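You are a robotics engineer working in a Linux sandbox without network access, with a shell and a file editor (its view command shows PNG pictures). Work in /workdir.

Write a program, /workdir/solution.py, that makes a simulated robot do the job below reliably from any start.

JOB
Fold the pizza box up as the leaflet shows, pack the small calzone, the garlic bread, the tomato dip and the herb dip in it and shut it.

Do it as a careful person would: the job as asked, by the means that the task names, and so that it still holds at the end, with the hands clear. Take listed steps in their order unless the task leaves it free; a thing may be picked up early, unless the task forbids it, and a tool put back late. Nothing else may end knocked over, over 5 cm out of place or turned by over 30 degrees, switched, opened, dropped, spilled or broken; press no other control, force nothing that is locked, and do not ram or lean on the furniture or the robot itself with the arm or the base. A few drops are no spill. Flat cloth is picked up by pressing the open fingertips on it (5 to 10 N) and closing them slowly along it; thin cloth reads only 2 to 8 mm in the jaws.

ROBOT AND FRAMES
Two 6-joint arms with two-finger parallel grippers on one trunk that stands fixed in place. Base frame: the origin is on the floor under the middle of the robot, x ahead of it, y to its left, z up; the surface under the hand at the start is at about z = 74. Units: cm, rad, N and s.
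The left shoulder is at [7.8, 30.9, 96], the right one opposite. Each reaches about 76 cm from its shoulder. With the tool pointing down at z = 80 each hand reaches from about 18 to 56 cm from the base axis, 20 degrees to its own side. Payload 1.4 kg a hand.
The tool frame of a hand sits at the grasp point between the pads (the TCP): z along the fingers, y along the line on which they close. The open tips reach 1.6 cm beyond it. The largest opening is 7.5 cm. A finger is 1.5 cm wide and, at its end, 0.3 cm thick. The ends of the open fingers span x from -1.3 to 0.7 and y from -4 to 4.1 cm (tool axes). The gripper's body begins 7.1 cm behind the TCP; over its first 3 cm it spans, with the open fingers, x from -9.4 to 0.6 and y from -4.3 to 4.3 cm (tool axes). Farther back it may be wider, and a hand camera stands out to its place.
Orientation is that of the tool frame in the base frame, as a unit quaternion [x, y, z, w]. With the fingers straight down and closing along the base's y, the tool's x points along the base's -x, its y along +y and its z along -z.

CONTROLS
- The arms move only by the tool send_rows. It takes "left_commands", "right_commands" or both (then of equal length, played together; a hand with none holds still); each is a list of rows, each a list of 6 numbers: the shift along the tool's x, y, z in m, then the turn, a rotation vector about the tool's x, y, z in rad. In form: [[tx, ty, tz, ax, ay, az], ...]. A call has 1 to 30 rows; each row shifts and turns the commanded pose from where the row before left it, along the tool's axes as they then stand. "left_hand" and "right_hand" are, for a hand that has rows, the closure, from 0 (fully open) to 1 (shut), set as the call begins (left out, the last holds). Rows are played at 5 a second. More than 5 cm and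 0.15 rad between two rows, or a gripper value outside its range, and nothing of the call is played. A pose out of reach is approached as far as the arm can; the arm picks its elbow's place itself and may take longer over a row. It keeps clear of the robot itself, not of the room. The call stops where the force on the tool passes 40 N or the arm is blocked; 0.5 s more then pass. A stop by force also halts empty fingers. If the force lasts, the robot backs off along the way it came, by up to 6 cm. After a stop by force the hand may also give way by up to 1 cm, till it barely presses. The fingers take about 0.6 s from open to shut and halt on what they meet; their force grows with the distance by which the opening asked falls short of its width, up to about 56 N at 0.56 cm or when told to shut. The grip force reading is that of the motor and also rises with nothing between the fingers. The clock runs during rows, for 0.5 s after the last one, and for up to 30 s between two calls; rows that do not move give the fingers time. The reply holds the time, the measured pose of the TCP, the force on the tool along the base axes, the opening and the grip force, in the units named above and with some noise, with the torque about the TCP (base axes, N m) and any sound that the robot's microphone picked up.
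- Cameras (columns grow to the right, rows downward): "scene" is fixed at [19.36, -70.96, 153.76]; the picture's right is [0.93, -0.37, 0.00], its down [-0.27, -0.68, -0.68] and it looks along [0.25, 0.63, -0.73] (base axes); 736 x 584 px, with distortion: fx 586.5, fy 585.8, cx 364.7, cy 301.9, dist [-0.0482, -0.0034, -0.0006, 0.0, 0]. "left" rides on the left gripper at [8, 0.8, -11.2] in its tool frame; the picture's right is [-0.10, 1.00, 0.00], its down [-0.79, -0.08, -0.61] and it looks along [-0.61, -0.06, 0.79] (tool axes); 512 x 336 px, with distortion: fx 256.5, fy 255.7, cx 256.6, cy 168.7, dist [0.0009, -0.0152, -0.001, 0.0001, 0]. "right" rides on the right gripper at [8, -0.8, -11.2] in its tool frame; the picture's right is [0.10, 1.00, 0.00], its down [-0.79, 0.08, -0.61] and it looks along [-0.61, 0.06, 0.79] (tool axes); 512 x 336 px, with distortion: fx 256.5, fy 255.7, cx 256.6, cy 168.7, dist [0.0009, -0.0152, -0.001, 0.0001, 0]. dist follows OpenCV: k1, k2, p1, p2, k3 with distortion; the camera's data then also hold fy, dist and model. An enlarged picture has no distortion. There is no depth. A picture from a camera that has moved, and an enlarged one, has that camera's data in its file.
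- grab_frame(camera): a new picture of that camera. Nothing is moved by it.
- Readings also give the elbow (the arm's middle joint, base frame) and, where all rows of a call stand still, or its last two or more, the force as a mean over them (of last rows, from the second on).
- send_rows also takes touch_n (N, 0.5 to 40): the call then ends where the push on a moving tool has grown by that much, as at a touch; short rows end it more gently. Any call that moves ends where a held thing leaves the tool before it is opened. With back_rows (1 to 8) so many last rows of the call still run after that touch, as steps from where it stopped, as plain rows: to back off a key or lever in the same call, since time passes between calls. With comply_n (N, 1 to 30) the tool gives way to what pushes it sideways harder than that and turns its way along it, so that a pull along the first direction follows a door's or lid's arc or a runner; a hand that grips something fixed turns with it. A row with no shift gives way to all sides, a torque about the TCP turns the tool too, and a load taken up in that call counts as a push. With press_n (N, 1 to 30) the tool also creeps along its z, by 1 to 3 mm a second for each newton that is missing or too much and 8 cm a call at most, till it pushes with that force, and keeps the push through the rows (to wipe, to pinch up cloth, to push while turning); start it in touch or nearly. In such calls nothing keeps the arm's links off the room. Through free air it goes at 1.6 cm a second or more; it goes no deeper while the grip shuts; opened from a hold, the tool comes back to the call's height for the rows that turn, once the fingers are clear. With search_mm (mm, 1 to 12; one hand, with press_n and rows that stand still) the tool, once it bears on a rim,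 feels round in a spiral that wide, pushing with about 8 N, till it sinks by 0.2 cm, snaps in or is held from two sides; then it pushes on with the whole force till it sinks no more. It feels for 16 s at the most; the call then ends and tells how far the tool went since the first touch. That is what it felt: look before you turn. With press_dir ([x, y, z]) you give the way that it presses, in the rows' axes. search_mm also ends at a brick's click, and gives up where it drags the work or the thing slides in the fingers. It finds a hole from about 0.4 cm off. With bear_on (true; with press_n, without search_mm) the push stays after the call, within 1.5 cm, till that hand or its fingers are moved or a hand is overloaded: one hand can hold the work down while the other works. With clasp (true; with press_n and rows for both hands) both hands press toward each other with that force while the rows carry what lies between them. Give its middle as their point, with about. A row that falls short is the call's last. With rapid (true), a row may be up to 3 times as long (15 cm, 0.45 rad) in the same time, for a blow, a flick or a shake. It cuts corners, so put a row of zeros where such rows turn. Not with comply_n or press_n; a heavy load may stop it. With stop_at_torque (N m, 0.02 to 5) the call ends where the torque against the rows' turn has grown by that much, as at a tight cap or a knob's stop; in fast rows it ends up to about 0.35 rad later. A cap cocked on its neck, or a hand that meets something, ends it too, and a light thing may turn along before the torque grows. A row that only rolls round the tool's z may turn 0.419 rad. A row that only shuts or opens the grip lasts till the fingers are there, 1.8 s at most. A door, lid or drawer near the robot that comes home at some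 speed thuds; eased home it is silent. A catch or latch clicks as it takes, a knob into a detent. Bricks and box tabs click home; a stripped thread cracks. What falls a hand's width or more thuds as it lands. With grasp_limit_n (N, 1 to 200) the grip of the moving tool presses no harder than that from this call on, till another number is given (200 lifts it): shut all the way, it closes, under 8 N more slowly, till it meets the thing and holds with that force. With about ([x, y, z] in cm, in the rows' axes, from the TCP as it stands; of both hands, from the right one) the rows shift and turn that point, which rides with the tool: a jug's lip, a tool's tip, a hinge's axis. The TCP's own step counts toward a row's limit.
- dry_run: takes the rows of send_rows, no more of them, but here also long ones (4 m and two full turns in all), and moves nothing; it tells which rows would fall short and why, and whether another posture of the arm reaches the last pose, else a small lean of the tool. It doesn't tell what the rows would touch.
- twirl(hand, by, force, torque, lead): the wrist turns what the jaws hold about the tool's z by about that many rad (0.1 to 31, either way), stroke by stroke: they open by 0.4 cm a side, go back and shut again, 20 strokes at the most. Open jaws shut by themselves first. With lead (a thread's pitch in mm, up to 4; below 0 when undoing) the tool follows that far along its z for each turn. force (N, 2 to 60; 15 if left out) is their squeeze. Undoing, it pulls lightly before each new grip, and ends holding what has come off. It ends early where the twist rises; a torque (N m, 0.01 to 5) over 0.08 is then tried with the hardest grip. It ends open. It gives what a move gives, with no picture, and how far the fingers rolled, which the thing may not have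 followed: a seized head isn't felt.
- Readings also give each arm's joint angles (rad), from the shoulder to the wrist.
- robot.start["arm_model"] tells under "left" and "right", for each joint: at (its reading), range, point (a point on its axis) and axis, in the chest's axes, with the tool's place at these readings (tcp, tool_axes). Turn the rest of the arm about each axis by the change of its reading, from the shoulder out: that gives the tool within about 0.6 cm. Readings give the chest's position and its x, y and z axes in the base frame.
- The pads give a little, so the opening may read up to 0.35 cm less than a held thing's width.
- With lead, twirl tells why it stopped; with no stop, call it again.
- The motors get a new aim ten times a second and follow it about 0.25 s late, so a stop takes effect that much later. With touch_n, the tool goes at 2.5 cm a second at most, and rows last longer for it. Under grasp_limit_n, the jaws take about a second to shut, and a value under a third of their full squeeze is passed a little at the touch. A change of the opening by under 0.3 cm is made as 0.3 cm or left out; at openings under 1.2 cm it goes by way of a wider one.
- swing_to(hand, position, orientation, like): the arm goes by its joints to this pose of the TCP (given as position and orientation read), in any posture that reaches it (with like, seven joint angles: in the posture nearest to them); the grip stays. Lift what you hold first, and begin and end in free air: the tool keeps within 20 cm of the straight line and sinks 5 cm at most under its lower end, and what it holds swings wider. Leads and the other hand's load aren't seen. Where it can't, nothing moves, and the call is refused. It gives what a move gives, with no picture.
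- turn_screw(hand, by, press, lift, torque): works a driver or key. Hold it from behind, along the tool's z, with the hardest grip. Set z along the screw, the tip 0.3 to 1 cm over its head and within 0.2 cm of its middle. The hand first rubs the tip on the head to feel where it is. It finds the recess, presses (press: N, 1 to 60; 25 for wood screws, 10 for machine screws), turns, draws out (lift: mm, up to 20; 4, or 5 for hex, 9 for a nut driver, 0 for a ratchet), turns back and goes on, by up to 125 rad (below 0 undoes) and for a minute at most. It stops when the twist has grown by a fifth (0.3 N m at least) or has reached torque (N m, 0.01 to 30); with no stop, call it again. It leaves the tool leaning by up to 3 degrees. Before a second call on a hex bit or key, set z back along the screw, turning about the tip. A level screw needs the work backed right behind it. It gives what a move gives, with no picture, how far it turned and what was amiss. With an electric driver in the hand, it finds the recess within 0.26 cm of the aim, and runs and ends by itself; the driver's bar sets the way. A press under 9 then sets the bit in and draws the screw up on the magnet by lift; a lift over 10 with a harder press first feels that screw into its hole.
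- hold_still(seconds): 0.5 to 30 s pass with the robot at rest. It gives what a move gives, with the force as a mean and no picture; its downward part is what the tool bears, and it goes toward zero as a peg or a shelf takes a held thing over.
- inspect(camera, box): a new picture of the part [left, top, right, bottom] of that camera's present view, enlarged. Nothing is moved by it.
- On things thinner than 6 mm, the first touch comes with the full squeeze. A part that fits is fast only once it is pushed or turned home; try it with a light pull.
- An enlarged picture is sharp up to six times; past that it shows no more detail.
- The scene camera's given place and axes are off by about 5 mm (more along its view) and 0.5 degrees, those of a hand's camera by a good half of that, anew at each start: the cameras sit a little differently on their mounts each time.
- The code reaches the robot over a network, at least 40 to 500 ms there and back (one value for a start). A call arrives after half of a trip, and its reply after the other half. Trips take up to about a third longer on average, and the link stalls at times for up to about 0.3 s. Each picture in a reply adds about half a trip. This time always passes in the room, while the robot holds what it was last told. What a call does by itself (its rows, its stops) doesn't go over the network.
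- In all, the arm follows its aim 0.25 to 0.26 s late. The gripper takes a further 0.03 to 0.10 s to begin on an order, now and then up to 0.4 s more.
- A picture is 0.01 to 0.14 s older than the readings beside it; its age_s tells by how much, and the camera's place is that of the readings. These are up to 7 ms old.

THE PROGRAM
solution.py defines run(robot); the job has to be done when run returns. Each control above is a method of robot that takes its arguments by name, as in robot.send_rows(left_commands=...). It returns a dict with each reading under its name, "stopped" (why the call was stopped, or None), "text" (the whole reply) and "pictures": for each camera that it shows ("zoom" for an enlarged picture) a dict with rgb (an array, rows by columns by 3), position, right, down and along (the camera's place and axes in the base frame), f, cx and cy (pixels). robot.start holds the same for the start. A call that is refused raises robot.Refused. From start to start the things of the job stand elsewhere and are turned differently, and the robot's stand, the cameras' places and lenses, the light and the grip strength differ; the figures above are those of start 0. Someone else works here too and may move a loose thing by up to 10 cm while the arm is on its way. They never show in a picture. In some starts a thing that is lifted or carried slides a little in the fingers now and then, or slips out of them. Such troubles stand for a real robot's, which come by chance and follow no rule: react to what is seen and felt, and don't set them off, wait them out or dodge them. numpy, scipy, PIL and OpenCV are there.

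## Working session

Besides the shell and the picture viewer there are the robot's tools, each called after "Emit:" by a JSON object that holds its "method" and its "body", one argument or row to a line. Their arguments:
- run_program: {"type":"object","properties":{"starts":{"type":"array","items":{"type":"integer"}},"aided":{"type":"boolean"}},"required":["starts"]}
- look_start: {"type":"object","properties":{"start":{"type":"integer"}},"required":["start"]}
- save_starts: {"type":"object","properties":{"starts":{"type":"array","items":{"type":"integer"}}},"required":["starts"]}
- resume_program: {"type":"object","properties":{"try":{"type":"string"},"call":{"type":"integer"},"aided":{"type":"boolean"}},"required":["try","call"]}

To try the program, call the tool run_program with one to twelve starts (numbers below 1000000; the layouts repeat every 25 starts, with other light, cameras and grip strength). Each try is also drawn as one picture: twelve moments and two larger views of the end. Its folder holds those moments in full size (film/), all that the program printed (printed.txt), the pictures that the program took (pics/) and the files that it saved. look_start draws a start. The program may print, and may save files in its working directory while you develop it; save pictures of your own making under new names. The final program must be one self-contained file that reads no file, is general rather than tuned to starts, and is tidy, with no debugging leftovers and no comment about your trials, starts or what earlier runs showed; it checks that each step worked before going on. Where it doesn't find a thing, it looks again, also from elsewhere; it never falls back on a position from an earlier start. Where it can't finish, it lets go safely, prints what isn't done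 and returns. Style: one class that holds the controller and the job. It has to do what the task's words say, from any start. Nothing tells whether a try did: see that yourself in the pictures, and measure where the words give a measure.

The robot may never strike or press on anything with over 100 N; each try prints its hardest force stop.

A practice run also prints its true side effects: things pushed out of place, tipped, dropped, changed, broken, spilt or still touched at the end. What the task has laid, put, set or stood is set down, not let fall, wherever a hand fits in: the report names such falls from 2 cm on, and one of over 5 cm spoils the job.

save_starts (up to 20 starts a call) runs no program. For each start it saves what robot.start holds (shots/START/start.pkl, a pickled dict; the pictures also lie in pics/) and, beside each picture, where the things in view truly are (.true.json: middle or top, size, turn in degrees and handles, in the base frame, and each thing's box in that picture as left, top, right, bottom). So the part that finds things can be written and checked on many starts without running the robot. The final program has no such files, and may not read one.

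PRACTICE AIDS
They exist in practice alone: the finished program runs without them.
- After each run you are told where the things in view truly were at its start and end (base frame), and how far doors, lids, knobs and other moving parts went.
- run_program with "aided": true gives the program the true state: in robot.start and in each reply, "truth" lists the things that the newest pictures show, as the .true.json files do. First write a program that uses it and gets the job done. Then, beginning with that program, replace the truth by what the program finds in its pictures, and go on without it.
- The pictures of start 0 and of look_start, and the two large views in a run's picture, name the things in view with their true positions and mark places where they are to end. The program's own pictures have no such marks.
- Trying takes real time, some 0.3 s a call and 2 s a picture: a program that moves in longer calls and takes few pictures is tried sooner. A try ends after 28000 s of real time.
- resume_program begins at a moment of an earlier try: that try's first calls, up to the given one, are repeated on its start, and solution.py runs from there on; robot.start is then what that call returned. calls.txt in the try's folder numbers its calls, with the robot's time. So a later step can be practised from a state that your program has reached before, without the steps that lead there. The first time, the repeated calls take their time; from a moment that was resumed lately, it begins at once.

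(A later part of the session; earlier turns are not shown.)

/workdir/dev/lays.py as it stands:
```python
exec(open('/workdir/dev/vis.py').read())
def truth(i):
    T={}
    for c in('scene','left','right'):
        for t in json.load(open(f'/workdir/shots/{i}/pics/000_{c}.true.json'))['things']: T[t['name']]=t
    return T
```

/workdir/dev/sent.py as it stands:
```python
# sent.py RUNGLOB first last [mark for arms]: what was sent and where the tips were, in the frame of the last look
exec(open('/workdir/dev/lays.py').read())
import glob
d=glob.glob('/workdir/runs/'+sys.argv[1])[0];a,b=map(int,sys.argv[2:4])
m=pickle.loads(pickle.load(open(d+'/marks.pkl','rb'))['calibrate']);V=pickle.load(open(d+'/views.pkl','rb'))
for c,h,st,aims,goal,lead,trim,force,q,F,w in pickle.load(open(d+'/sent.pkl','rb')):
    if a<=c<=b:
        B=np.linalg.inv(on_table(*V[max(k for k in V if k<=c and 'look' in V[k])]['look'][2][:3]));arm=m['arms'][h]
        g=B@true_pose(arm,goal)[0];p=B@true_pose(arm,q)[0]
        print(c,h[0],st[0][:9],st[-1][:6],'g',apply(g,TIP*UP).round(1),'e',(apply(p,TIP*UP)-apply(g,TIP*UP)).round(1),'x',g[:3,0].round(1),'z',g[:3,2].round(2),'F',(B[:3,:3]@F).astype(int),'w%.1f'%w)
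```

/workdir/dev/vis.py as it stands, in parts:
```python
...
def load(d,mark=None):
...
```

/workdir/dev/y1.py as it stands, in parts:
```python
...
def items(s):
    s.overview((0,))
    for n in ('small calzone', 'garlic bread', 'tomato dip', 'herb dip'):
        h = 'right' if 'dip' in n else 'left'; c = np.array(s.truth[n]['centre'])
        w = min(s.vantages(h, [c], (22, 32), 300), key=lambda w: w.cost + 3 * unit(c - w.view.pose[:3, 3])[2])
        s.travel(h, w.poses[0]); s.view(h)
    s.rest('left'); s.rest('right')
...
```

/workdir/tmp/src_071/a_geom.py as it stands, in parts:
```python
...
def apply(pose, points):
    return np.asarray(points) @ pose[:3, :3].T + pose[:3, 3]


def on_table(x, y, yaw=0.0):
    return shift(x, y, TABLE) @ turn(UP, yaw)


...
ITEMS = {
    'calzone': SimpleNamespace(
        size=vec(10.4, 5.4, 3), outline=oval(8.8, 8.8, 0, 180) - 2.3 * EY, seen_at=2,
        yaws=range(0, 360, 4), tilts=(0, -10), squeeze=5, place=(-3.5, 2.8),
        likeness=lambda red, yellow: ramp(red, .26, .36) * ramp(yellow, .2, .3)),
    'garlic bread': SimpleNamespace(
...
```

```bash
cd /workdir; for n in 58 62; do echo == $n; sed -n '/== herb/,$p' runs/071_start$n/log.txt | cut -c1-150 | head -34; done; echo == 76;  sed -n '/== herb/,$p' runs/071_start76/log.txt | cut -c1-150
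```

```text
== 58
== herb: call 1219, 1644 s, real 2809
look 1243 0.77 [39.7 -11.4 9.7] ba=7 li=20(20) fl=56(56)
brace 0.2586715255179624 [-0.12 0.94 1.56 0.88 0.61 -0.39]
 swung l [0.4 7.5 9.3] e [0.4 -0.7 0.6] F [-1 2 1] w0.00 li=45 ba=83
 swung 1255 r [-0.1 -10. 2.6] e [0. 0.1 -0.2] F [0 -1 2] w0.86
 over l [0.9 7. 8.2] e [0.9 -1. 3.1] F [-1 5 11] w6.84 li=71 ba=91
 over 1268 r [-0.3 -9.2 3.9] e [-0.2 0.3 -0.1] F [-2 0 0] w2.98
look 1277 0.73 [39.5 -10.9 9.7] li=84(84) fl=39(57)
 cradle r [-0.1 -6.6 12.4] e [-0.1 0. -0. ] F [0 0 -1] w6.10 fl=45
 cradle r [-0.4 -5.2 11. ] e [-0.4 1. -0.7] F [2 0 0] w6.10
 cradle r [-0.7 -4.4 10.8] e [-0.7 1.4 -0.6] F [1 0 0] w5.09
 cradle r [-0.8 -3.8 10.6] e [-0.8 1.6 -0.7] F [0 0 1] w4.51
 cradle r [-0.8 -3.8 10.6] e [-0.8 1.6 -0.7] F [0 0 1] w3.79
 cradle r [-0.8 -4.7 8.4] e [-0.8 1.5 -0.3] F [0 0 0] w3.79
 cradle 1296 r [-0.6 -5.1 7.3] e [-0.6 1.5 1.1] F [0 -1 6] w3.79 fl=32
 home l [1.1 5.6 7. ] e [1. -1.5 2.8] F [-1 4 18] w6.84 fl=29
look 1309 0.68 [39.7 -11.2 9.8] li=88(87) fl=26(32)
look 1331 0.65 [39.6 -11.1 9.6] li=63(65) fl=83(-19)
FAIL 1333 shut:2378 RuntimeError: the lid does not stay shut
 end rbe=89
look 1355 0.78 [39.6 -11.1 9.5] ba=84(83) li=65(65) fl=-22(-19)
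look 1373 0.82 [39.6 -11.2 9.6] in=97(90) li=80(80) fl=-19(-19)
 cradle r [-0. -6.3 13.7] e [-0. -0.1 -0.1] F [0 -1 0] w6.26 li=72
 cradle r [-0.6 -5.1 11.2] e [-0.6 1.1 -0.4] F [1 1 0] w6.26 li=79
 cradle r [-0.9 -4.4 11. ] e [-0.9 1.4 -0.4] F [0 0 0] w5.06
 cradle r [-1.2 -3.8 10.6] e [-1.2 1.6 -0.7] F [0 0 1] w4.46
 cradle r [-1.2 -3.8 10.6] e [-1.2 1.6 -0.7] F [0 0 1] w3.77
 cradle r [-1.1 -4.6 8.5] e [-1.1 1.6 -0.3] F [0 0 1] w3.77 li=86
 cradle 1392 r [-1. -5. 6.8] e [-1. 1.6 0.5] F [-1 -1 5] w3.74 li=92
 home l [-0.4 9. 3.5] e [-0.5 1.3 -0.7] F [-2 5 10] w6.91 fl=-29
look 1405 0.76 [39.7 -11.5 9.6] in=97(90) li=90(90) fl=-26(-26)
look 1427 0.66 [39.6 -12. 9.1] in=97(90) li=68(65) fl=83(-21) lbe=95(89)
FAIL 1429 shut:2378 RuntimeError: the lid does not stay shut
 end
== 62
== herb: call 1246, 1411 s, real 2542
look 1251 0.71 [39.6 -16.8 6.1] rfe=96(90)
look 1268 0.70 [39.6 -16.8 6.3] ba=4 li=15(14) fl=56(56) rfe=96(90)
brace 0.4163509367682394 [-0.26 0.9 1.65 0.84 0.59 -0.46]
 swung l [0.1 7.1 9.8] e [0.1 -1. 1.1] F [-1 2 1] w0.00 li=34 ba=91
 swung 1278 r [-0. -9.6 2.5] e [-0. 0.2 -0.2] F [0 0 7] w0.86
 over l [0.3 6.4 8.5] e [0.3 -1.6 3.4] F [-1 1 8] w6.85 li=71 rbe=97
 over 1291 r [-0. -9.3 4. ] e [-0. 0.3 0. ] F [-1 0 0] w2.98
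look 1300 0.73 [39.5 -16.5 6.7] li=79(79) fl=58(57) rfe=96(90)
 cradle r [-0. -6.6 12.2] e [-0. -0.1 0.1] F [0 0 -1] w5.80 li=84
 cradle r [-0.5 -5.2 11.6] e [-0.5 1. -0.1] F [0 0 1] w5.80
 cradle r [-0.8 -4.3 11.1] e [-0.8 1.5 -0.3] F [0 0 1] w5.10
 cradle r [-1. -3.8 10.8] e [-1. 1.6 -0.5] F [0 0 1] w4.49
 cradle r [-1. -3.8 10.9] e [-1. 1.6 -0.5] F [0 0 0] w3.80
 cradle r [-0.9 -4.8 8.6] e [-0.9 1.4 -0.2] F [0 0 1] w3.80
 cradle 1319 r [-0.9 -5.1 7.5] e [-0.9 1.5 1.2] F [-2 -1 6] w3.78 fl=30
 home l [0.5 5.5 7.1] e [0.4 -1.9 2.9] F [-2 4 16] w6.83
look 1332 0.61 [39.4 -16.4 6.7] ba=83(91) li=94(87) fl=75(28) rfe=96(90)
look 1354 0.69 [39.5 -16.6 6.5] li=76(77) fl=81(-18) lfe=96(90) rfe=96(90)
FAIL 1356 shut:2378 RuntimeError: the lid does not stay shut
 end li=65 ba=83
look 1378 0.15 [42.6 -16.3 -6. ] ERR [-1.4 -9.7 1.3] ba=108(85) li=77(72) fl=15(-18) lfe=96(90) lbe=96(89)
look 1381 0.23 [42.6 -16.2 -6.5] ERR [-1.3 -9.7 0.8] ba=-1 li=121(65) fl=117(-18) lbe=96(89)
look 1384 0.76 [43.8 -6.3 -6.9] ba=85 li=71(65) fl=-17(-18)
look 1402 0.71 [44.2 -5.8 -7. ] li=77(76) fl=-19(-18) lfe=97(90)
FAIL 1402 shut:2367 lower_lid:2354 tuck_flap:2315 cradle_way:1576 best:1001 RuntimeError: the right hand cannot get at its work
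 end
look 1424 0.82 [44.3 -5.7 -6.8] ba=83(83) li=65(64) fl=-18(-18) lfe=97(90)
look 1429 0.77 [44.3 -5.8 -6.8] lfe=97(90)
look 1440 0.74 [44.2 -5.7 -6.9] li=79(78) fl=-21(-18) lfe=99(90)
FAIL 1440 shut:2367 lower_lid:2354 tuck_flap:2315 cradle_way:1576 best:1001 RuntimeError: the right hand cannot get at its work
 end
== 76
== herb: call 1144, 1401 s, real 2548
look 1149 0.74 [40. -11.7 5.7] lfe=97(90) rfe=96(90)
look 1170 0.74 [40. -11.8 5.7] ba=12 li=17(16) fl=56(57) lfe=97(90) rfe=96(90)
brace 0.08333333333333333 [-0.16 0.9 1.64 0.85 0.59 -0.31]
 swung l [0.2 7.3 9.4] e [0.2 -0.8 0.7] F [-2 2 0] w0.00 ba=89 li=34
 swung 1180 r [0.1 -9.6 2.8] e [0.1 0.2 0. ] F [0 -1 3] w0.88
 over l [-0.1 8.2 4.6] e [-0.1 0.2 -0.5] F [0 0 1] w6.88 li=66
 over 1193 r [-0.1 -9.2 4. ] e [-0.2 0.3 0.1] F [-1 0 2] w2.99
look 1202 0.76 [39.9 -11.2 5.8] li=67(67) fl=54(57) lfe=97(90)
 cradle r [0.1 -6.6 12.4] e [0.1 -0.1 0.3] F [-2 -1 0] w5.80 li=64
 cradle r [0. -6.2 11.3] e [0. -0.1 -0.3] F [1 0 0] w5.82 fl=82
 cradle r [0. -5.8 11.2] e [0. -0.1 -0.2] F [2 -2 0] w5.13 ba=87 fl=95 li=70
 cradle r [-0.1 -5.6 11. ] e [-0.1 -0.1 -0.3] F [-1 -3 3] w4.47 fl=109
 cradle r [-0.1 -5.6 11. ] e [-0.1 -0.2 -0.3] F [0 -2 2] w3.80 rbe=91 fl=114
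 cradle r [-0. -6.4 8.4] e [-0. -0.2 -0.4] F [0 -3 2] w3.80 li=80
 cradle 1223 r [-0. -6.8 5.9] e [-0. -0.2 -0.4] F [1 -4 2] w3.80 li=87
 home l [-0.1 7.7 3.8] e [-0.1 0.7 -0.5] F [-2 3 9] w6.88 ba=90 li=83
look 1236 0.81 [39.9 -11.4 5.2] li=94(94) fl=69 lfe=97(90)
look 1258 0.82 [39.9 -11.3 5.2] li=93(94) lfe=98(90)
== shut: call 1260, 1537 s, real 2799
```

```bash
cd /workdir && grep -n "^def finger_pose" -A12 src/a_geom.py; grep -n "^TIP\|^FINGER_BALLS\|^OPEN\|^CARD\|TIP" src/a_geom.py | head; for n in 50 53 55 60 89 65 72 73; do echo == $n; sed -n '/== herb/,$p' runs/071_start$n/log.txt | grep " swung [lr]\| over [lr]\| home\|^look.*li=" | cut -c1-100 | tail -n +2; done
```

```text
278:def finger_pose(point, tilt=0.0, lean=0.0, roll=0.0, width=0.0):
279-    """A tool pointing down with the tip of its -y finger at a point, closing along y.
280-
281-    tilt swings the fingertips toward +y, lean toward -x, and roll turns the hand round them.
282-    """
283-    axes = np.eye(4)
284-    axes[:3, :3] = Rotation.from_euler('XYZ', (tilt, lean + 180, -roll), degrees=True).as_matrix()
285-    return shift(point + width / 2 * vec(0, cos(tilt), sin(tilt)) - TIP * axes[:3, 2]) @ axes
286-
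287-
288-UPRIGHT_FINGERS = [finger_pose(1.9 * UP, *angles) for angles in itertools.product(
289-    range(-30, 31, 15), range(-30, 31, 15), range(0, 360, 30))]
290-
103:TIP = 1.6  # the fingertips lie this far beyond the TCP
104:OPEN = 7.5
106:FINGER_BALLS = vec(
191:    return np.sum(jacobian(arm, q, TIP * UP)[:, :3] * np.asarray(forces)[..., None], 1) / STIFFNESS
255:    behind = np.r_[np.full(len(arm.balls), 99), TIP - hand[:, 2]]
259:        radius=np.r_[arm.balls[:, 3], hand[:, 3]], room=(behind / 4).clip(.5, 3), at_tip=behind < TIP)
285:    return shift(point + width / 2 * vec(0, cos(tilt), sin(tilt)) - TIP * axes[:3, 2]) @ axes
294:CARD = .27
== 50
 swung l [0.3 7.5 9.4] e [0.3 -0.6 0.6] F [0 3 1] w0.00 ba=91 li=32
 over l [-0. 8.2 4.9] e [-0. 0.2 -0.3] F [0 0 0] w6.89 li=64
look 1365 0.72 [39.7 -11.7 6.2] li=64(64) fl=59(59)
 home l [-0.9 8.4 3.7] e [-0.9 1.1 -0.6] F [-1 5 10] w6.89 ba=90 li=83
look 1397 0.78 [39.4 -11.8 6. ] li=94(94) fl=65(85) lfe=79(90)
look 1419 0.84 [39.7 -11.9 5.5] li=94(94) lfe=79(90)
== 53
 swung l [0.2 7.6 9.6] e [0.2 -0.5 0.9] F [-1 4 1] w0.00 li=29 ba=90
 over l [-0.1 8. 5.1] e [-0.1 0. -0.1] F [0 0 0] w6.92 li=61
look 1280 0.73 [39.9 -11.5 6.3] li=62(62) fl=54(58)
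 home l [-0.2 8.5 3.7] e [-0.2 1.1 -0.5] F [-1 5 8] w6.89 fl=104
look 1312 0.82 [39.8 -11. 5.5] li=94(94) fl=71(86) lw=77(88)
look 1334 0.79 [39.9 -11.1 5.5] li=93(94) lfe=96(90) lw=80(88)
== 55
 swung l [0.5 7.5 9.5] e [0.5 -0.6 0.8] F [0 3 1] w0.00 ba=90 li=32
 over l [0.1 8.1 5. ] e [0.1 0.1 -0.2] F [0 0 1] w6.94 li=64
look 1352 0.73 [40. -11.7 6. ] li=65(65) fl=59(58)
 home l [-0.1 8.2 3.9] e [-0.2 0.9 -0.3] F [-1 4 9] w6.93
look 1384 0.77 [39.9 -11.9 5.3] li=94(94) fl=71
look 1406 0.71 [39.9 -11.2 5.3] ERR [-0.1 0.7 0.1] li=94(94) lfe=97(90) rfe=98(90)
== 60
 swung l [0.4 7.4 9.4] e [0.4 -0.7 0.7] F [-1 2 1] w0.00 li=32 ba=90
 over l [-0. 8.1 4.9] e [-0. 0.1 -0.3] F [0 0 1] w6.90 li=64
look 1312 0.77 [39.7 -11.6 6.5] li=65(64) fl=59(59)
 home l [-0.1 8.3 3.8] e [-0.1 1. -0.4] F [-1 4 9] w6.88 fl=108 ba=88
look 1344 0.86 [39.5 -11.9 5.2] li=94(94) fl=98(85)
look 1366 0.76 [39.6 -12. 5.1] li=94(94) lfe=96(90) rfe=96(90)
== 89
 swung l [0.1 7.8 8.9] e [0.1 -0.3 0.2] F [0 4 0] w0.00 li=34 ba=91
 over l [-0.2 8. 4.9] e [-0.2 0. -0.3] F [0 0 0] w6.91 li=64
look 1351 0.73 [39.8 -9.7 10.6] li=65(65) fl=59(59)
 home l [-0.4 8.3 4. ] e [-0.6 0.5 -0.3] F [-2 4 8] w6.91 li=83 ba=90
look 1383 0.76 [39.7 -9.8 9.7] li=95(94) fl=60(85) lfe=82(90)
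look 1405 0.77 [39.8 -10.1 9.7] li=94(94)
== 65
 swung l [0.1 7.4 9.1] e [0.1 -0.7 0.4] F [0 2 0] w0.00 li=32 ba=90
 over l [-0.3 8.3 4.5] e [-0.3 0.2 -0.6] F [0 1 0] w6.86 li=69
look 1451 0.78 [39.9 -11.5 10. ] li=69(70) fl=59(57)
 home l [-0.4 8.1 3.9] e [-0.4 0.9 -0.4] F [-2 5 9] w6.86
look 1483 0.74 [39.7 -11.7 9.2] li=86(86) fl=85(90) lfe=97(90) rfe=96(90)
look 1505 0.79 [39.8 -12. 9.1] li=87(91) lfe=97(90)
== 72
 swung r [-0.4 7.4 9.3] e [-0.4 -0.7 0.6] F [1 3 1] w0.00 li=34 ba=91
 over r [0.1 8.3 4.7] e [0.1 0.2 -0.5] F [0 1 1] w6.90 li=68
look 1402 0.79 [39.9 9.4 171.2] li=68(68) fl=58(58) rfe=97(90)
 home r [0.3 8. 3.9] e [0.1 0.8 -0.3] F [1 4 8] w6.90
look 1436 0.83 [39.7 9.8 172.5] li=94(94) fl=70(86) rfe=97(90)
look 1458 0.80 [39.6 9.7 172.5] in=98(91) li=93(94) rfe=98(90)
== 73
 swung l [0.2 7.8 9. ] e [0.2 -0.3 0.3] F [-1 4 0] w0.00 ba=91 li=34
 over l [0.1 8. 5. ] e [0.1 -0. -0.2] F [1 0 1] w6.86 li=66
look 1347 0.80 [40.1 -12. 6.3] li=66(67) fl=61(58)
 home l [-0.2 8.6 4. ] e [-0.2 0.9 -0.3] F [-1 5 9] w6.86 fl=101
look 1379 0.88 [39.9 -11.7 5.5] li=94(94) fl=70 lfe=96(90) lbe=97(90) lw=81(88)
look 1401 0.79 [39.9 -11.7 5.5] li=93(94) lfe=97(90) lw=82(88) rfe=97(90)
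```

```bash
cd /workdir && sed -n '/== fold_flap/,/== herb/p' runs/071_start65/log.txt | cut -c1-150; grep -n "!!\|FAIL" runs/071_start*/log.txt | grep -v "click\|left the tool" | cut -c1-200; grep -n "^def track_box" -A32 src/b_vision.py
```

```text
== fold_flap: call 1183, 1601 s, real 2974
spot calzone 0.90 [65.22 49.48 156. ] 1.0
carry calzone 5.3 3.8 3.1 [5.25 5.08 7.67 10.25 10.08]
spot calzone 0.75 [64.26 49.96 132. ] 1.0
 picked 4.8 N l [35.2 55.9 1.8] e [0.1 -0.1 -0.2] F [-3 0 1] w4.60
 set l [-3.5 2.9 1.1] e [0.1 -0.1 0. ] F [0 0 3] w4.60
look 1238 0.77 [40. -11.9 9.6] rfe=96(90)
spot calzone 0.92 [36.41 -9.67 96. ] 0.27
== calzone: call 1241, 1680 s, real 3043
spot garlic bread 0.81 [53.66 55.2 156. ] 1.0
carry garlic bread 1.5 1.9 2.7 [4.67 4.5 7.09 9.67 9.5 ]
spot garlic bread 0.81 [53.5 54.56 148. ] 1.0
 picked 4.2 N l [24.8 63.8 1.3] e [0.2 -0.1 0. ] F [0 0 2] w3.70
 set l [4.2 2.7 0.7] e [0.2 -0.2 0.3] F [1 -3 2] w3.70
look 1294 0.78 [40. -11.9 9.6] rfe=96(90)
spot garlic bread 0.81 [43.66 -8.8 96. ] 0.27
== garlic: call 1297, 1747 s, real 3120
spot tomato dip 0.67 [68.6 -28.6 0. ] 0.0
carry tomato dip 2.8 3.5 2.6 [4.32 4.4 7.24 10.07 10.15]
spot tomato dip 0.34 [69.08 -27.8 0. ] 0.0
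spot tomato dip 0.59 [68.92 -28.28 0. ] 0.0
carry tomato dip 3.0 3.5 2.6 [4.32 4.4 7.24 10.07 10.15]
spot tomato dip 0.42 [68.92 -27.8 0. ] 0.0
 picked 5.6 N r [26.3 -21. 1.1] e [0.1 0. -0. ] F [0 0 1] w4.58
 set r [-4.5 -5. 1.1] e [-0. 0.1 -0.1] F [0 0 2] w4.58
look 1344 0.76 [40. -11.8 9.7] rfe=96(90)
spot tomato dip 0.67 [36.51 -18.13 0. ] 0.27
== tomato: call 1347, 1820 s, real 3187
spot herb dip 0.61 [52.86 -50.34 0. ] 0.0
carry herb dip 0.4 0.6 2.2 [4.56 4.61 7.41 10.21 10.27]
spot herb dip 0.43 [53.5 -50.18 0. ] 0.0
 picked 8.1 N r [6.3 -40.2 1.2] e [0.1 -0.1 0.2] F [0 0 0] w4.56
 set r [4.4 -5.6 1.3] e [-0.1 -0.1 0.1] F [1 0 0] w4.56
spot herb dip 0.66 [45.34 -16.56 0. ] 0.27
== herb: call 1393, 1878 s, real 3242
runs/071_start50/log.txt:60:!! 632 stopped in row 3 (left hand): the force on the tool passed its limit a
runs/071_start50/log.txt:61:FAIL 632 roll_front:2040 crease_front:2018 raise_front:1792 hold_down:1664 press:1646 push:894 follow:886 send:2486 send:833 break_off:840 RuntimeError: a move was stopped
runs/071_start58/log.txt:145:FAIL 1333 shut:2378 RuntimeError: the lid does not stay shut
runs/071_start58/log.txt:159:FAIL 1429 shut:2378 RuntimeError: the lid does not stay shut
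runs/071_start58/log.txt:174:FAIL 1527 shut:2378 RuntimeError: the lid does not stay shut
runs/071_start62/log.txt:149:FAIL 1356 shut:2378 RuntimeError: the lid does not stay shut
runs/071_start62/log.txt:155:FAIL 1402 shut:2367 lower_lid:2354 tuck_flap:2315 cradle_way:1576 best:1001 RuntimeError: the right hand cannot get at its work
runs/071_start62/log.txt:160:FAIL 1440 shut:2367 lower_lid:2354 tuck_flap:2315 cradle_way:1576 best:1001 RuntimeError: the right hand cannot get at its work
runs/071_start65/log.txt:164:!! 1494 stopped (right hand) the force on the tool passed its limit at 67 N (the readings are from after the stop); the commanded pose is now the measured one
runs/071_start65/log.txt:165:!! 1494 stopped (right hand): the force on the tool passed its limit at 67 N (
runs/071_start77/log.txt:46:FAIL 521 fold_back_ears:1958 hold_way:1376 RuntimeError: the right hand cannot hold the box down
runs/071_start77/log.txt:49:FAIL 543 fold_back_ears:1958 hold_way:1376 RuntimeError: the right hand cannot hold the box down
runs/071_start77/log.txt:52:FAIL 567 fold_back_ears:1958 hold_way:1376 RuntimeError: the right hand cannot hold the box down
295:def track_box(views, state, unsure, searches):
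296-    """Finds the box, which may have been moved, and the angles of the creases that are unsure."""
297-    open_ = np.r_[[False] * 3, np.isin(CREASES, unsure)]
298-    spread, fits = np.r_[2, 2, 5, np.where(state[3:], 3, .7)], []
299-    for k, move in enumerate(np.random.default_rng(searches).normal(0, (5, 5, 10), (searches, 3))):
300-        guess = np.r_[state[:3] + move * (k > 0), state[3:]]
301-        fits.append(align(views, functools.partial(box_edges, unsure=unsure), guess, spread, 40))
302-        if fits[-1].match > .62:
303-            break
304-    fit = max(fits, key=lambda fit: fit.score)
305-    spread = np.where(open_, 9, np.r_[.3, .3, 1, spread[3:]])
306-    for name in unsure * min(len(unsure), 2):
307-        chosen = np.arange(len(state)) == 3 + CREASES.index(name)
308-        state = np.where(open_, fit.state, np.r_[fit.state[:3], state[3:]])
309-        fits = [align(views, box_edges, np.where(chosen, angle, state), spread, 8)
310-                for angle in (*state[chosen], *range(-5, 120, 20))]
311-        fit = max(fits, key=lambda fit: fit.score)
312-    return fit
```

```bash
cd /workdir && export OMP_NUM_THREADS=1; sed -n '/== herb/,$p' runs/071_start65/log.txt | cut -c1-130 | tail -n +8; python3 dev/sent.py 071_start65 1470 1504 | cut -c1-170;  python3 dev/sent.py 071_start50 624 636 | cut -c1-170; cat tmp/pp.py; python3 tmp/pp.py runs/071_start65 1483 1505
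```

```text
look 1451 0.78 [39.9 -11.5 10. ] li=69(70) fl=59(57)
 cradle r [-0.2 -6.5 11.9] e [-0.2 0. -0.1] F [0 0 0] w5.70
 cradle r [-0.2 -6.2 11.2] e [-0.2 -0. -0.4] F [2 -1 0] w5.71 fl=72
 cradle r [-0.4 -6. 10.8] e [-0.4 -0.2 -0.6] F [0 -2 2] w5.14 fl=86 li=74 ba=85
 cradle r [-0.4 -5.9 10.6] e [-0.4 -0.5 -0.7] F [0 -4 2] w4.48 fl=102 lbe=89
 cradle r [-0.3 -6. 10.6] e [-0.3 -0.6 -0.7] F [0 -4 4] w3.80 fl=107
 cradle r [-0.5 -6.7 8. ] e [-0.5 -0.5 -0.8] F [0 -4 2] w3.80 li=82
 cradle 1470 r [-0.5 -6.9 5.9] e [-0.5 -0.3 -0.4] F [-1 -4 4] w3.79 li=86
 home l [-0.4 8.1 3.9] e [-0.4 0.9 -0.4] F [-2 5 9] w6.86
look 1483 0.74 [39.7 -11.7 9.2] li=86(86) fl=85(90) lfe=97(90) rfe=96(90)
!! 1494 stopped (right hand) the force on the tool passed its limit at 67 N (the readings are from after the stop); the commanded 
!! 1494 stopped (right hand): the force on the tool passed its limit at 67 N (
travel miss right [-10. -83. -79. 68. -40. -16.]
look 1505 0.79 [39.8 -12. 9.1] li=87(91) lfe=97(90)
travel miss right [-49. -46. -57. 49. -96. -30.]
== shut: call 1507, 2043 s, real 3511
1472 r shut tuck_f g [ 0.  -6.6  6.3] e [-0.5 -0.3 -0.4] x [-1.   0.1 -0.1] z [ 0.17  0.61 -0.77] F [ 0 -4  2] w3.8
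1472 l shut tuck_f g [-0.   7.2  4.3] e [-0.4  0.9 -0.4] x [-1.  0.  0.] z [-0.   -0.48 -0.87] F [-2  5  9] w6.9
1474 r tuck_flap grip g [-0.5 -6.9  5.9] e [ 0.1 -0.1  0.1] x [-1.   0.1 -0.1] z [ 0.17  0.6  -0.78] F [ 0 -1  0] w3.8
1476 r tuck_flap grip g [-0.5 -6.9  5.9] e [0.1 0.5 0.9] x [-1.   0.1 -0.1] z [ 0.17  0.6  -0.78] F [0 0 6] w6.0
1478 r tuck_flap follow g [-1.3 -9.9  9.8] e [0.  0.5 0.3] x [-1.   0.1 -0.1] z [ 0.17  0.6  -0.78] F [0 1 0] w6.0
1480 r look travel g [-2.1 -9.6 11.6] e [ 0.   0.1 -0.1] x [ 0.  -0.8 -0.6] z [ 0.27  0.61 -0.75] F [ 2  0 -1] w7.5
1485 r press travel g [ 0.  -7.   8.2] e [-0.1  0.1  0. ] x [-1. -0. -0.] z [ 0.  0. -1.] F [-3 -1  0] w0.0
1487 r shut follow g [-0.  -7.   5.2] e [-0.1  0.2  1.8] x [-1.  0.  0.] z [-0.  0. -1.] F [ 0 -1 12] w0.0
1489 r press follow g [-0.  -7.   5.2] e [-0.4  0.1  1.1] x [-1.  0.  0.] z [-0.  0. -1.] F [ 1  0 26] w0.0
1491 l shut follow g [0.2 7.4 4.3] e [-0.3  0.5 -0.2] x [-1. -0.  0.] z [ 0.   -0.48 -0.87] F [0 3 5] w6.9
1493 l shut follow g [ 0.1 10.3  9.5] e [-0.2  0.1 -0.1] x [-1. -0.  0.] z [ 0.   -0.48 -0.87] F [ 1 -1 -1] w6.9
1496 r lift_off follow g [-0.  -7.   5.2] e [0.9 0.1 2.1] x [-1.  0.  0.] z [-0.  0. -1.] F [ 0  0 -1] w0.0
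1498 r shut follow g [-0.  -7.   8.2] e [2.2 0.2 5.1] x [-1.  0.  0.] z [-0.  0. -1.] F [1 0 0] w0.0
1500 l rest travel g [-2.7 50.3 19. ] e [-0.3 -0.5 -0.3] x [-0.7  0.7 -0.2] z [ 0.12 -0.12 -0.98] F [1 0 1] w6.9
1502 r look travel g [-0.5 -3.5 11.6] e [1.5 0.3 5.1] x [-0.8 -0.5 -0.3] z [ 0.    0.49 -0.87] F [2 0 0] w7.5
624 r fold_back follow g [-0.1 -7.3  3.4] e [ 0.2 -0.2  0. ] x [-1.  -0.  -0.2] z [ 0.21  0.   -0.98] F [ 0  0 -1] w0.0
626 r rest travel g [-23.  -28.3  19. ] e [-0.1  0.  -0.2] x [-0.9 -0.3 -0.2] z [ 0.17  0.05 -0.98] F [2 0 0] w0.0
628 l press travel g [-3.   4.   3.3] e [ 0.1  0.3 -0.4] x [-0.9 -0.5 -0. ] z [ 0. -0. -1.] F [0 0 0] w7.5
630 l hold_down follow g [-3.   4.   0.3] e [ 0.2 -0.1  0.1] x [-0.9 -0.5 -0. ] z [ 0.  0. -1.] F [1 0 0] w7.5
635 l stand_cle grip g [-2.7  4.1  0.2] e [0. 0. 0.] x [-0.9 -0.5 -0. ] z [ 0.  0. -1.] F [0 0 2] w7.5
import pickle,sys,glob,numpy as np,cv2
d=glob.glob('/workdir/runs/%s'%sys.argv[1])[0]
P=pickle.load(open(d+'/pics.pkl','rb'))
ims=[]
for c in map(int,sys.argv[2:]):
    p=min(P,key=lambda p:abs(p[0]-c))
    for k,v in p[1].items():
        im=np.array(v['rgb'])[...,::-1].copy(); im=cv2.resize(im,(int(im.shape[1]*420/im.shape[0]),420))
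        cv2.putText(im,'%d %s'%(p[0],k),(5,15),0,.5,(0,0,255),1); ims.append(im)
rows=[np.hstack(ims[i:i+2]) for i in range(0,len(ims),2)]
W=max(r.shape[1] for r in rows)
cv2.imwrite('/workdir/tmp/v.png',np.vstack([np.pad(r,((0,0),(0,W-r.shape[1]),(0,0))) for r in rows]))Traceback (most recent call last):
  File "/workdir/tmp/pp.py", line 2, in <module>
    d=glob.glob('/workdir/runs/%s'%sys.argv[1])[0]
      ~~~~~~~~~~~~~~~~~~~~~~~~~~~~~~~~~~~~~~~~~^^^
IndexError: list index out of range
```

```bash
cd /workdir && python3 tmp/pp.py 071_start65 1393 1483 1505 1504 && ls runs/071_start65/film | tail -3
```

```text
09_1314s.png
10_1704s.png
11_2043s.png
```

View /workdir/tmp/v.png

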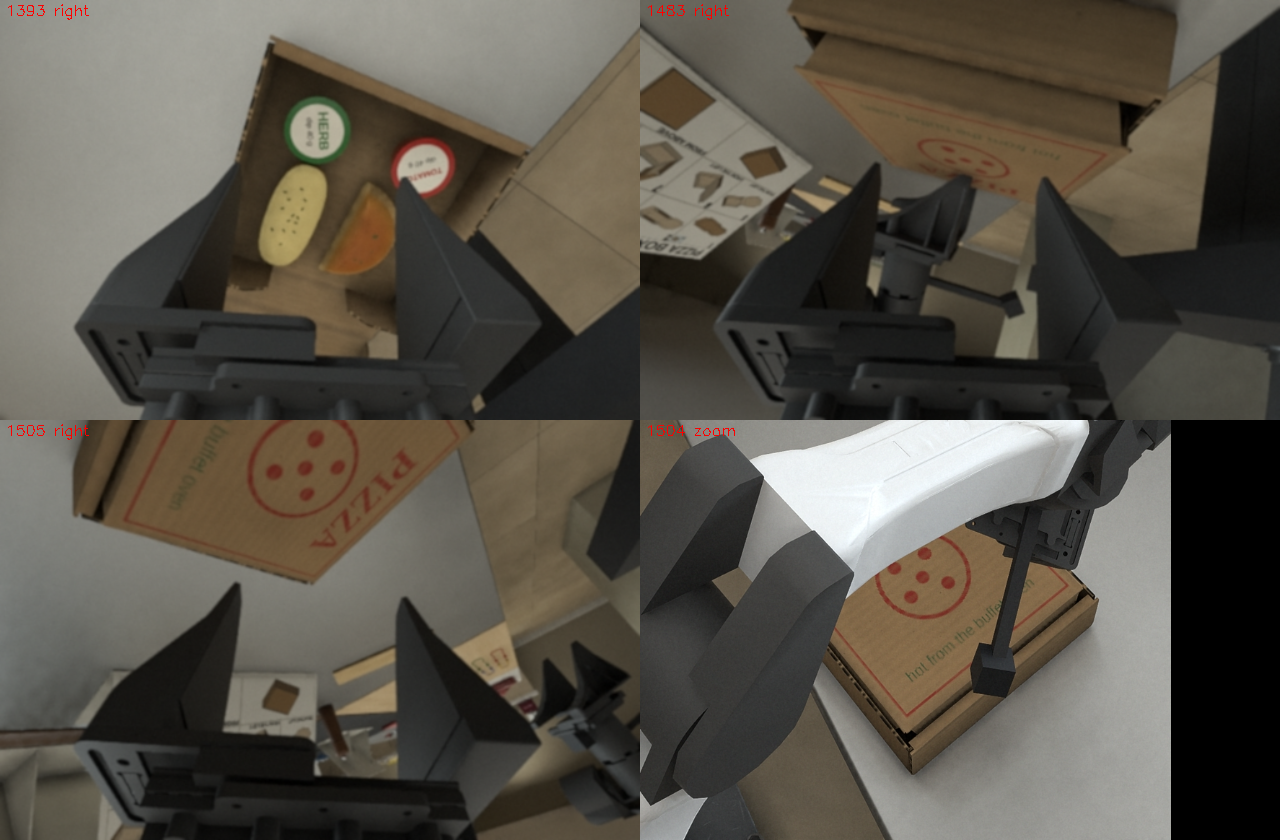

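```bash
cd /workdir && export OMP_NUM_THREADS=1; sed -n 292,352p src/a_geom.py; sed -n 381,411p src/a_geom.py; cat > tmp/items.py <<'E'
exec(open('/workdir/dev/lays.py').read())
import glob
for d in sorted(glob.glob('/workdir/runs/'+sys.argv[1])):
    P=pickle.load(open(d+'/pics.pkl','rb'));out=[]
    for n in ITEMS:
        ts=[t for c,p,r,t in P if n in t and t[n]['t']==c and t['pizza box']['t']==c]
        if not ts: continue
        t=ts[-1];B=np.linalg.inv(on_table(*t['pizza box']['centre'][:2],t['pizza box']['yaw']))
        out+=[n[:2],t[n]['t'],apply(B,np.array(t[n]['centre'])).round(1)]
    print(d[-2:],*out)
print({n:t[n]['size'] for n in ITEMS})
E
python3 tmp/items.py '071*'
```

```text
# ---------------------------------------------------------------- the box

CARD = .27


def box_panels():
    """The flat blank: origin in the middle of the base, y toward the lid, z up."""
    panels = {}

    def add(name, parent, pivot, outward, corners):
        corners = np.c_[corners, np.full(len(corners), CARD / 2)]
        pivot, outward = vec(*pivot, CARD / 2), vec(*outward, 0)
        hinge = shift(pivot)
        hinge[:3, :2] = np.transpose([np.cross(UP, outward), -outward])
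        panels[name] = SimpleNamespace(parent=parent, hinge=hinge, corners=corners,
                                       length=((corners - pivot) @ outward).max())

    def both(*half):
        return list(half) + [(-x, y) for x, y in reversed(half)]

    add('base', None, (0, 0), (0, -1), both((9.65, -10.18), (9.65, 10.17)))
    add('front', 'base', (0, -10.18), (0, -1), both((9.8, -15.05), (9.8, -10.18)))
    add('top', 'front', (0, -15.05), (0, -1), both((9.36, -15.75), (9.4, -15.05)))
    add('inner', 'top', (0, -15.75), (0, -1), both(
        (3.55, -20.4), (3.75, -20.7), (6.85, -20.7), (7.08, -20.4), (9.05, -20.4), (9.36, -15.75)))
    add('back', 'base', (0, 10.17), (0, 1), both((9.68, 10.17), (9.68, 15.04)))
    add('lid', 'back', (0, 15.04), (0, 1), both((9.27, 15.04), (9.27, 34.36)))
    add('flap', 'lid', (0, 34.36), (0, 1), both((8.72, 34.36), (7.55, 38.57)))
    for name, s in (('left', -1), ('right', 1)):
        side, flip = name + ' side', vec(s, 1)
        add(side, 'base', (9.65 * s, 0), (s, 0),
            flip * [(9.65, -9.82), (14.52, -9.82), (14.52, 9.82), (9.65, 9.82)])
        add(name + ' front ear', side, (12.17 * s, -9.82), (0, -1), flip * [
            (9.98, -15.77), (13.25, -15.77), (14.35, -13.75), (14.35, -9.82), (9.98, -9.82)])
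        add(name + ' back ear', side, (12.17 * s, 9.82), (0, 1), flip * [
            (9.98, 9.82), (14.35, 9.82), (14.35, 13.5), (13.28, 15.53), (9.98, 15.53)])
        add(name + ' wing', 'lid', (9.2 * s, 26.3), (s, 0), flip * [
            (9.2, 15.75), (10.1, 16.05), (10.95, 16.7), (11.7, 17.6), (12.4, 18.7), (13.3, 20.35),
            (13.3, 32.25), (9.2, 33.75)])
    return panels


PANELS = box_panels()


def panel_poses(box, folds):
    """For each panel, the pose that takes the flat blank's coordinates to where it stands."""
    poses = {None: box}
    for name, panel in PANELS.items():
        crease = turn(panel.hinge[:3, 0], -folds.get(name, 0), panel.hinge[:3, 3])
        poses[name] = poses[panel.parent] @ crease
    return poses


def polar(along, angle, radius):
    """A point of a panel folded by an angle, in the frame of its hinge (y points inward)."""
    return vec(along, -radius * cos(angle), radius * sin(angle))


FRONT = ('front', 'top', 'inner', 'left front ear', 'right front ear')
LID = ('back', 'lid', 'flap', 'left wing', 'right wing')


# ---------------------------------------------------------------- what goes into it

def oval(length, width, start=0, end=360):
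    angles = np.linspace(start, end, 25)
    return np.c_[length / 2 * cos(angles), width / 2 * sin(angles), 0 * angles]


def dip(place, likeness):
    return SimpleNamespace(
        size=vec(4.8, 4.8, 2.9), outline=np.vstack([oval(4.7, 4.7), oval(3.9, 3.9)]), seen_at=2.9,
        yaws=[0], tilts=[0], squeeze=6.5, place=place, likeness=likeness)


# An item is known by an outline, at a height, with a likeness in log(red/green) and log(green/blue).
ITEMS = {
    'calzone': SimpleNamespace(
        size=vec(10.4, 5.4, 3), outline=oval(8.8, 8.8, 0, 180) - 2.3 * EY, seen_at=2,
        yaws=range(0, 360, 4), tilts=(0, -10), squeeze=5, place=(-3.5, 2.8),
        likeness=lambda red, yellow: ramp(red, .26, .36) * ramp(yellow, .2, .3)),
    'garlic bread': SimpleNamespace(
        size=vec(10.4, 4.5, 2.4), outline=oval(10.6, 4.6), seen_at=1.5,
        yaws=range(0, 180, 4), tilts=(0, -10, 10), squeeze=5, place=(4, 2.8),
        likeness=lambda red, yellow: ramp(yellow - red, .14, .22) * ramp(red, 0, .06)),
    'tomato dip': dip((-4.5, -5.4), lambda red, yellow: ramp(red - yellow, .1, .4)),
    'herb dip': dip((4.5, -5.4), lambda red, yellow: ramp(-red, 0, .2))}
BOARD = SimpleNamespace(
    size=vec(27, 11.5, 1), outline=vec((-1, -1, 0), (1, -1, 0), (1, 1, 0), (-1, 1, 0)) * (13.5, 5.75, 0),
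    seen_at=1, yaws=range(0, 180, 3), likeness=lambda red, yellow: ramp(red + yellow, .2, .42))

50 ca 1419 [-3.7  2.5  1.8] ga 1419 [4.  2.8 1.5] to 1419 [-4.5 -5.8  1.8] he 1419 [ 4.5 -5.4  1.8]
53 ca 1334 [-3.6  2.5  1.8] ga 1334 [4.5 3.1 1.5] to 1334 [-4.6 -5.2  1.8] he 1334 [ 4.3 -5.8  1.8]
55 ca 1406 [-3.8  3.   1.8] ga 1406 [4.6 2.4 1.5] to 1406 [-4.7 -5.6  1.8] he 1406 [ 4.3 -5.4  1.8]
58 ca 1457 [-3.9  3.3  1.8] ga 1457 [3.8 3.2 1.5] to 1528 [-4.7 -5.3  1.8] he 1471 [ 4.7 -5.2  1.8]
60 ca 1366 [-3.7  3.   1.8] ga 1366 [4.5 2.8 1.5] to 1366 [-4.6 -5.9  1.8] he 1366 [ 4.4 -5.6  1.8]
62 ca 1438 [-3.   1.7  1.8] ga 1439 [4.3 2.3 1.5] to 1441 [-4.8 -5.9  1.8] he 1441 [ 4.4 -6.   1.8]
65 ca 1505 [-3.4  2.8  1.8] ga 1505 [4.2 2.7 1.5] to 1505 [-4.  -5.   1.8] he 1482 [ 4.8 -5.8  1.8]
72 ca 1458 [ 3.7 -3.   1.8] ga 1458 [-4.1 -2.8  1.5] to 1458 [3.9 4.7 1.8] he 1458 [-4.4  5.7  1.8]
73 ca 1401 [-3.3  2.6  1.8] ga 1401 [4.1 3.4 1.5] to 1401 [-4.5 -5.5  1.8] he 1401 [ 4.5 -5.4  1.8]
76 ca 1258 [-3.5  2.6  1.8] ga 1258 [4.5 2.4 1.5] to 1258 [-4.5 -5.3  1.8] he 1258 [ 4.5 -5.9  1.8]
77 ca 568 [36.3 32.   2.5] ga 568 [23.5 35.3  2.2] to 568 [-26.6 -37.9   1.5] he 568 [-17.  -41.9   1.5]
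89 ca 1405 [-3.1  2.5  1.8] ga 1381 [4.6 3.2 1.5] to 1405 [-4.6 -5.7  1.8] he 1405 [ 4.6 -5.5  1.8]
{'calzone': [10.4, 5.4, 3.0], 'garlic bread': [10.4, 4.5, 2.4], 'tomato dip': [4.8, 4.7, 2.9], 'herb dip': [4.8, 4.7, 2.9]}
```

```bash
cd /workdir && export OMP_NUM_THREADS=1; cat > tmp/ang.py <<'E'
import pickle,sys,glob
d=glob.glob('/workdir/runs/'+sys.argv[1])[0];a,b=map(int,sys.argv[2:4]);last={}
sh=lambda n:''.join(w[0] for w in n.split()) if ' ' in n else n[:2]
for c,p,r,t in pickle.load(open(d+'/pics.pkl','rb')):
    if a<=c<=b:
        o=['%s=%.1f'%(sh(n),v['now']) for n,v in t.items() if 'now' in v and v['t']==c and abs(last.get(n,-99)-v['now'])>.15]
        last.update({n:v['now'] for n,v in t.items() if 'now' in v and v['t']==c and abs(last.get(n,-99)-v['now'])>.15})
        if o: print(c,*o)
E
python3 tmp/ang.py 071_start65 1390 1510; echo; python3 tmp/ang.py 071_start72 1380 1460;  echo; python3 dev/sent.py 071_start72 1437 1452 | cut -c1-170; grep -n "^ *149[0-6]" runs/071_start65/calls.txt | cut -c1-200
```

```text
1390 lfe=89.6 in=90.5 to=88.6 fr=89.4 lbe=92.9 ba=6.0 rbe=91.8 rs=89.2 ls=89.2 rfe=89.6
1393 fl=57.2
1415 in=91.8 to=88.8 li=14.5 lw=88.6 fr=89.6 rw=89.6
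1429 li=31.6 fr=90.2 ba=89.6
1442 in=91.5 to=87.7 li=68.8 fr=89.4 ba=90.6 rbe=92.0
1449 li=69.8
1470 fl=106.4 li=86.5 lw=88.4 lbe=89.4 ba=86.8 rbe=89.4
1481 fl=90.4 rw=88.5
1503 fl=87.3 in=92.6 to=87.9 li=90.7 lw=88.2 ba=87.2

1380 lw=89.1 li=33.9 rfe=89.6 lbe=94.1 ba=90.6 fr=89.7 to=89.1 in=91.5 lfe=89.6 rbe=97.2
1393 fl=57.5 li=68.2 lbe=95.5 fr=89.4 to=88.0 in=91.2
1400 li=68.4 rs=89.2 rw=88.0 lbe=95.0 ls=89.2
1423 fl=111.5 lw=88.5 li=87.5 lbe=89.4 ba=86.9
1434 fl=85.5 li=94.3 lbe=89.7 ba=87.7 ls=89.6
1456 fl=85.3 rs=89.6 ba=87.5

1438 l press travel g [-0.  -7.   8.2] e [ 0.3 -0.1 -0.2] x [ 0.9 -0.5 -0. ] z [ 0.  0. -1.] F [1 0 0] w0.0
1440 l shut follow g [ 0.  -7.   5.2] e [ 0.1 -0.1 -0.3] x [ 0.9 -0.5 -0. ] z [-0.  0. -1.] F [1 0 0] w0.0
1442 l press follow g [ 0.  -7.   5.2] e [ 0.2 -0.2 -0.8] x [ 0.9 -0.5 -0. ] z [-0.  0. -1.] F [ 0  0 18] w0.0
1444 r shut follow g [-0.   7.7  4.3] e [ 0.1  0.4 -0.6] x [ 1. -0. -0.] z [-0.01 -0.48 -0.87] F [1 1 0] w6.9
1446 r shut follow g [ 0.  10.6  9.5] e [ 0.1  0.1 -0.1] x [ 1. -0. -0.] z [-0.01 -0.48 -0.87] F [-2 -1  0] w6.9
1449 l lift_off follow g [ 0.  -7.   5.2] e [ 0.2 -0.1 -0.7] x [ 0.9 -0.5 -0. ] z [-0.  0. -1.] F [1 0 5] w0.0
1451 l shut follow g [ 0.  -7.   8.2] e [ 0.1 -0.1 -0.1] x [ 0.9 -0.5 -0. ] z [-0.  0. -1.] F [0 0 0] w0.0
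1490:1490 2016.5 s dry_run
1491:1491 2017.9 s send_rows
1492:1492 2018.1 s dry_run
1493:1493 2020.4 s send_rows
1494:1494 2026.0 s hold_still
1495:1495 2026.3 s dry_run
1496:1496 2027.9 s send_rows
```

```bash
cd /workdir && export OMP_NUM_THREADS=1; cat > tmp/it2.py <<'E'
exec(open('/workdir/dev/lays.py').read())
for c,p,r,t in pickle.load(open('/workdir/runs/071_start65/pics.pkl','rb')):
    if c>=1390:
        B=np.linalg.inv(on_table(*t['pizza box']['centre'][:2],t['pizza box']['yaw']))
        print(c,list(p),t['pizza box']['t']==c,t['pizza box']['centre'],*[(n[:2],apply(B,np.array(t[n]['centre'])).round(1).tolist(),t[n]['size']) for n in ('tomato dip','herb dip') if t[n]['t']==c])
E
python3 tmp/it2.py
```

```text
1390 ['right'] True [41.8, -11.1, 74.1] ('to', [-4.0, -5.7, 1.8], [4.8, 4.7, 2.9]) ('he', [4.9, -5.3, 1.8], [4.8, 4.7, 2.9])
1393 ['right'] True [41.8, -11.1, 74.1] ('to', [-4.0, -5.7, 1.8], [4.8, 4.7, 2.9]) ('he', [4.9, -5.3, 1.8], [4.8, 4.7, 2.9])
1396 ['left'] True [41.8, -11.1, 74.1] ('to', [-4.0, -5.7, 1.8], [4.8, 4.7, 2.9]) ('he', [4.9, -5.3, 1.8], [4.8, 4.7, 2.9])
1397 ['zoom'] True [41.8, -11.1, 74.1] ('to', [-4.0, -5.7, 1.8], [4.8, 4.7, 2.9]) ('he', [4.9, -5.3, 1.8], [4.8, 4.7, 2.9])
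1398 ['right'] True [41.8, -11.1, 74.1] ('to', [-4.0, -5.7, 1.8], [4.8, 4.7, 2.9]) ('he', [4.9, -5.3, 1.8], [4.8, 4.7, 2.9])
1415 ['right'] True [41.8, -11.0, 74.1] ('to', [-4.1, -5.6, 1.8], [4.8, 4.7, 2.9]) ('he', [4.7, -5.5, 1.8], [4.8, 4.7, 2.9])
1416 ['zoom'] True [41.8, -11.0, 74.1] ('to', [-4.1, -5.6, 1.8], [4.8, 4.7, 2.9]) ('he', [4.7, -5.5, 1.8], [4.8, 4.7, 2.9])
1417 ['left'] True [41.8, -11.0, 74.1] ('to', [-4.1, -5.6, 1.8], [4.8, 4.7, 2.9]) ('he', [4.7, -5.5, 1.8], [4.8, 4.7, 2.9])
1429 ['right'] True [41.8, -11.3, 74.1] ('to', [-4.0, -5.6, 1.8], [4.8, 4.7, 2.9]) ('he', [4.9, -5.4, 1.8], [4.8, 4.7, 2.9])
1442 ['right'] True [41.7, -10.8, 74.1] ('to', [-4.0, -6.0, 1.8], [4.8, 4.7, 2.9]) ('he', [4.9, -5.8, 1.8], [4.8, 4.7, 2.9])
1449 ['left'] True [41.7, -10.8, 74.1] ('to', [-4.0, -6.0, 1.8], [4.8, 4.7, 2.9]) ('he', [4.9, -5.8, 1.8], [4.8, 4.7, 2.9])
1450 ['zoom'] True [41.7, -10.8, 74.1] ('to', [-4.0, -6.0, 1.8], [4.8, 4.7, 2.9]) ('he', [4.9, -5.8, 1.8], [4.8, 4.7, 2.9])
1451 ['right'] True [41.7, -10.8, 74.1] ('to', [-4.0, -6.0, 1.8], [4.8, 4.7, 2.9])
1470 ['right'] True [41.7, -10.8, 74.1] ('to', [-4.0, -6.1, 1.8], [4.8, 4.7, 2.9]) ('he', [5.0, -5.8, 1.8], [4.8, 4.7, 2.9])
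1481 ['left'] True [41.7, -11.0, 74.1] ('to', [-4.1, -6.7, 1.8], [4.8, 4.7, 2.9]) ('he', [4.8, -5.8, 1.8], [4.8, 4.7, 2.9])
1482 ['zoom'] True [41.7, -11.0, 74.1] ('to', [-4.1, -6.7, 1.8], [4.8, 4.7, 2.9]) ('he', [4.8, -5.8, 1.8], [4.8, 4.7, 2.9])
1483 ['right'] True [41.7, -11.0, 74.1] ('to', [-4.1, -6.7, 1.8], [4.8, 4.7, 2.9])
1503 ['left'] True [41.6, -11.1, 74.1] ('to', [-4.0, -5.0, 1.8], [4.8, 4.7, 2.9])
1504 ['zoom'] True [41.6, -11.1, 74.1] ('to', [-4.0, -5.0, 1.8], [4.8, 4.7, 2.9])
1505 ['right'] True [41.6, -11.1, 74.1] ('to', [-4.0, -5.0, 1.8], [4.8, 4.7, 2.9])
```

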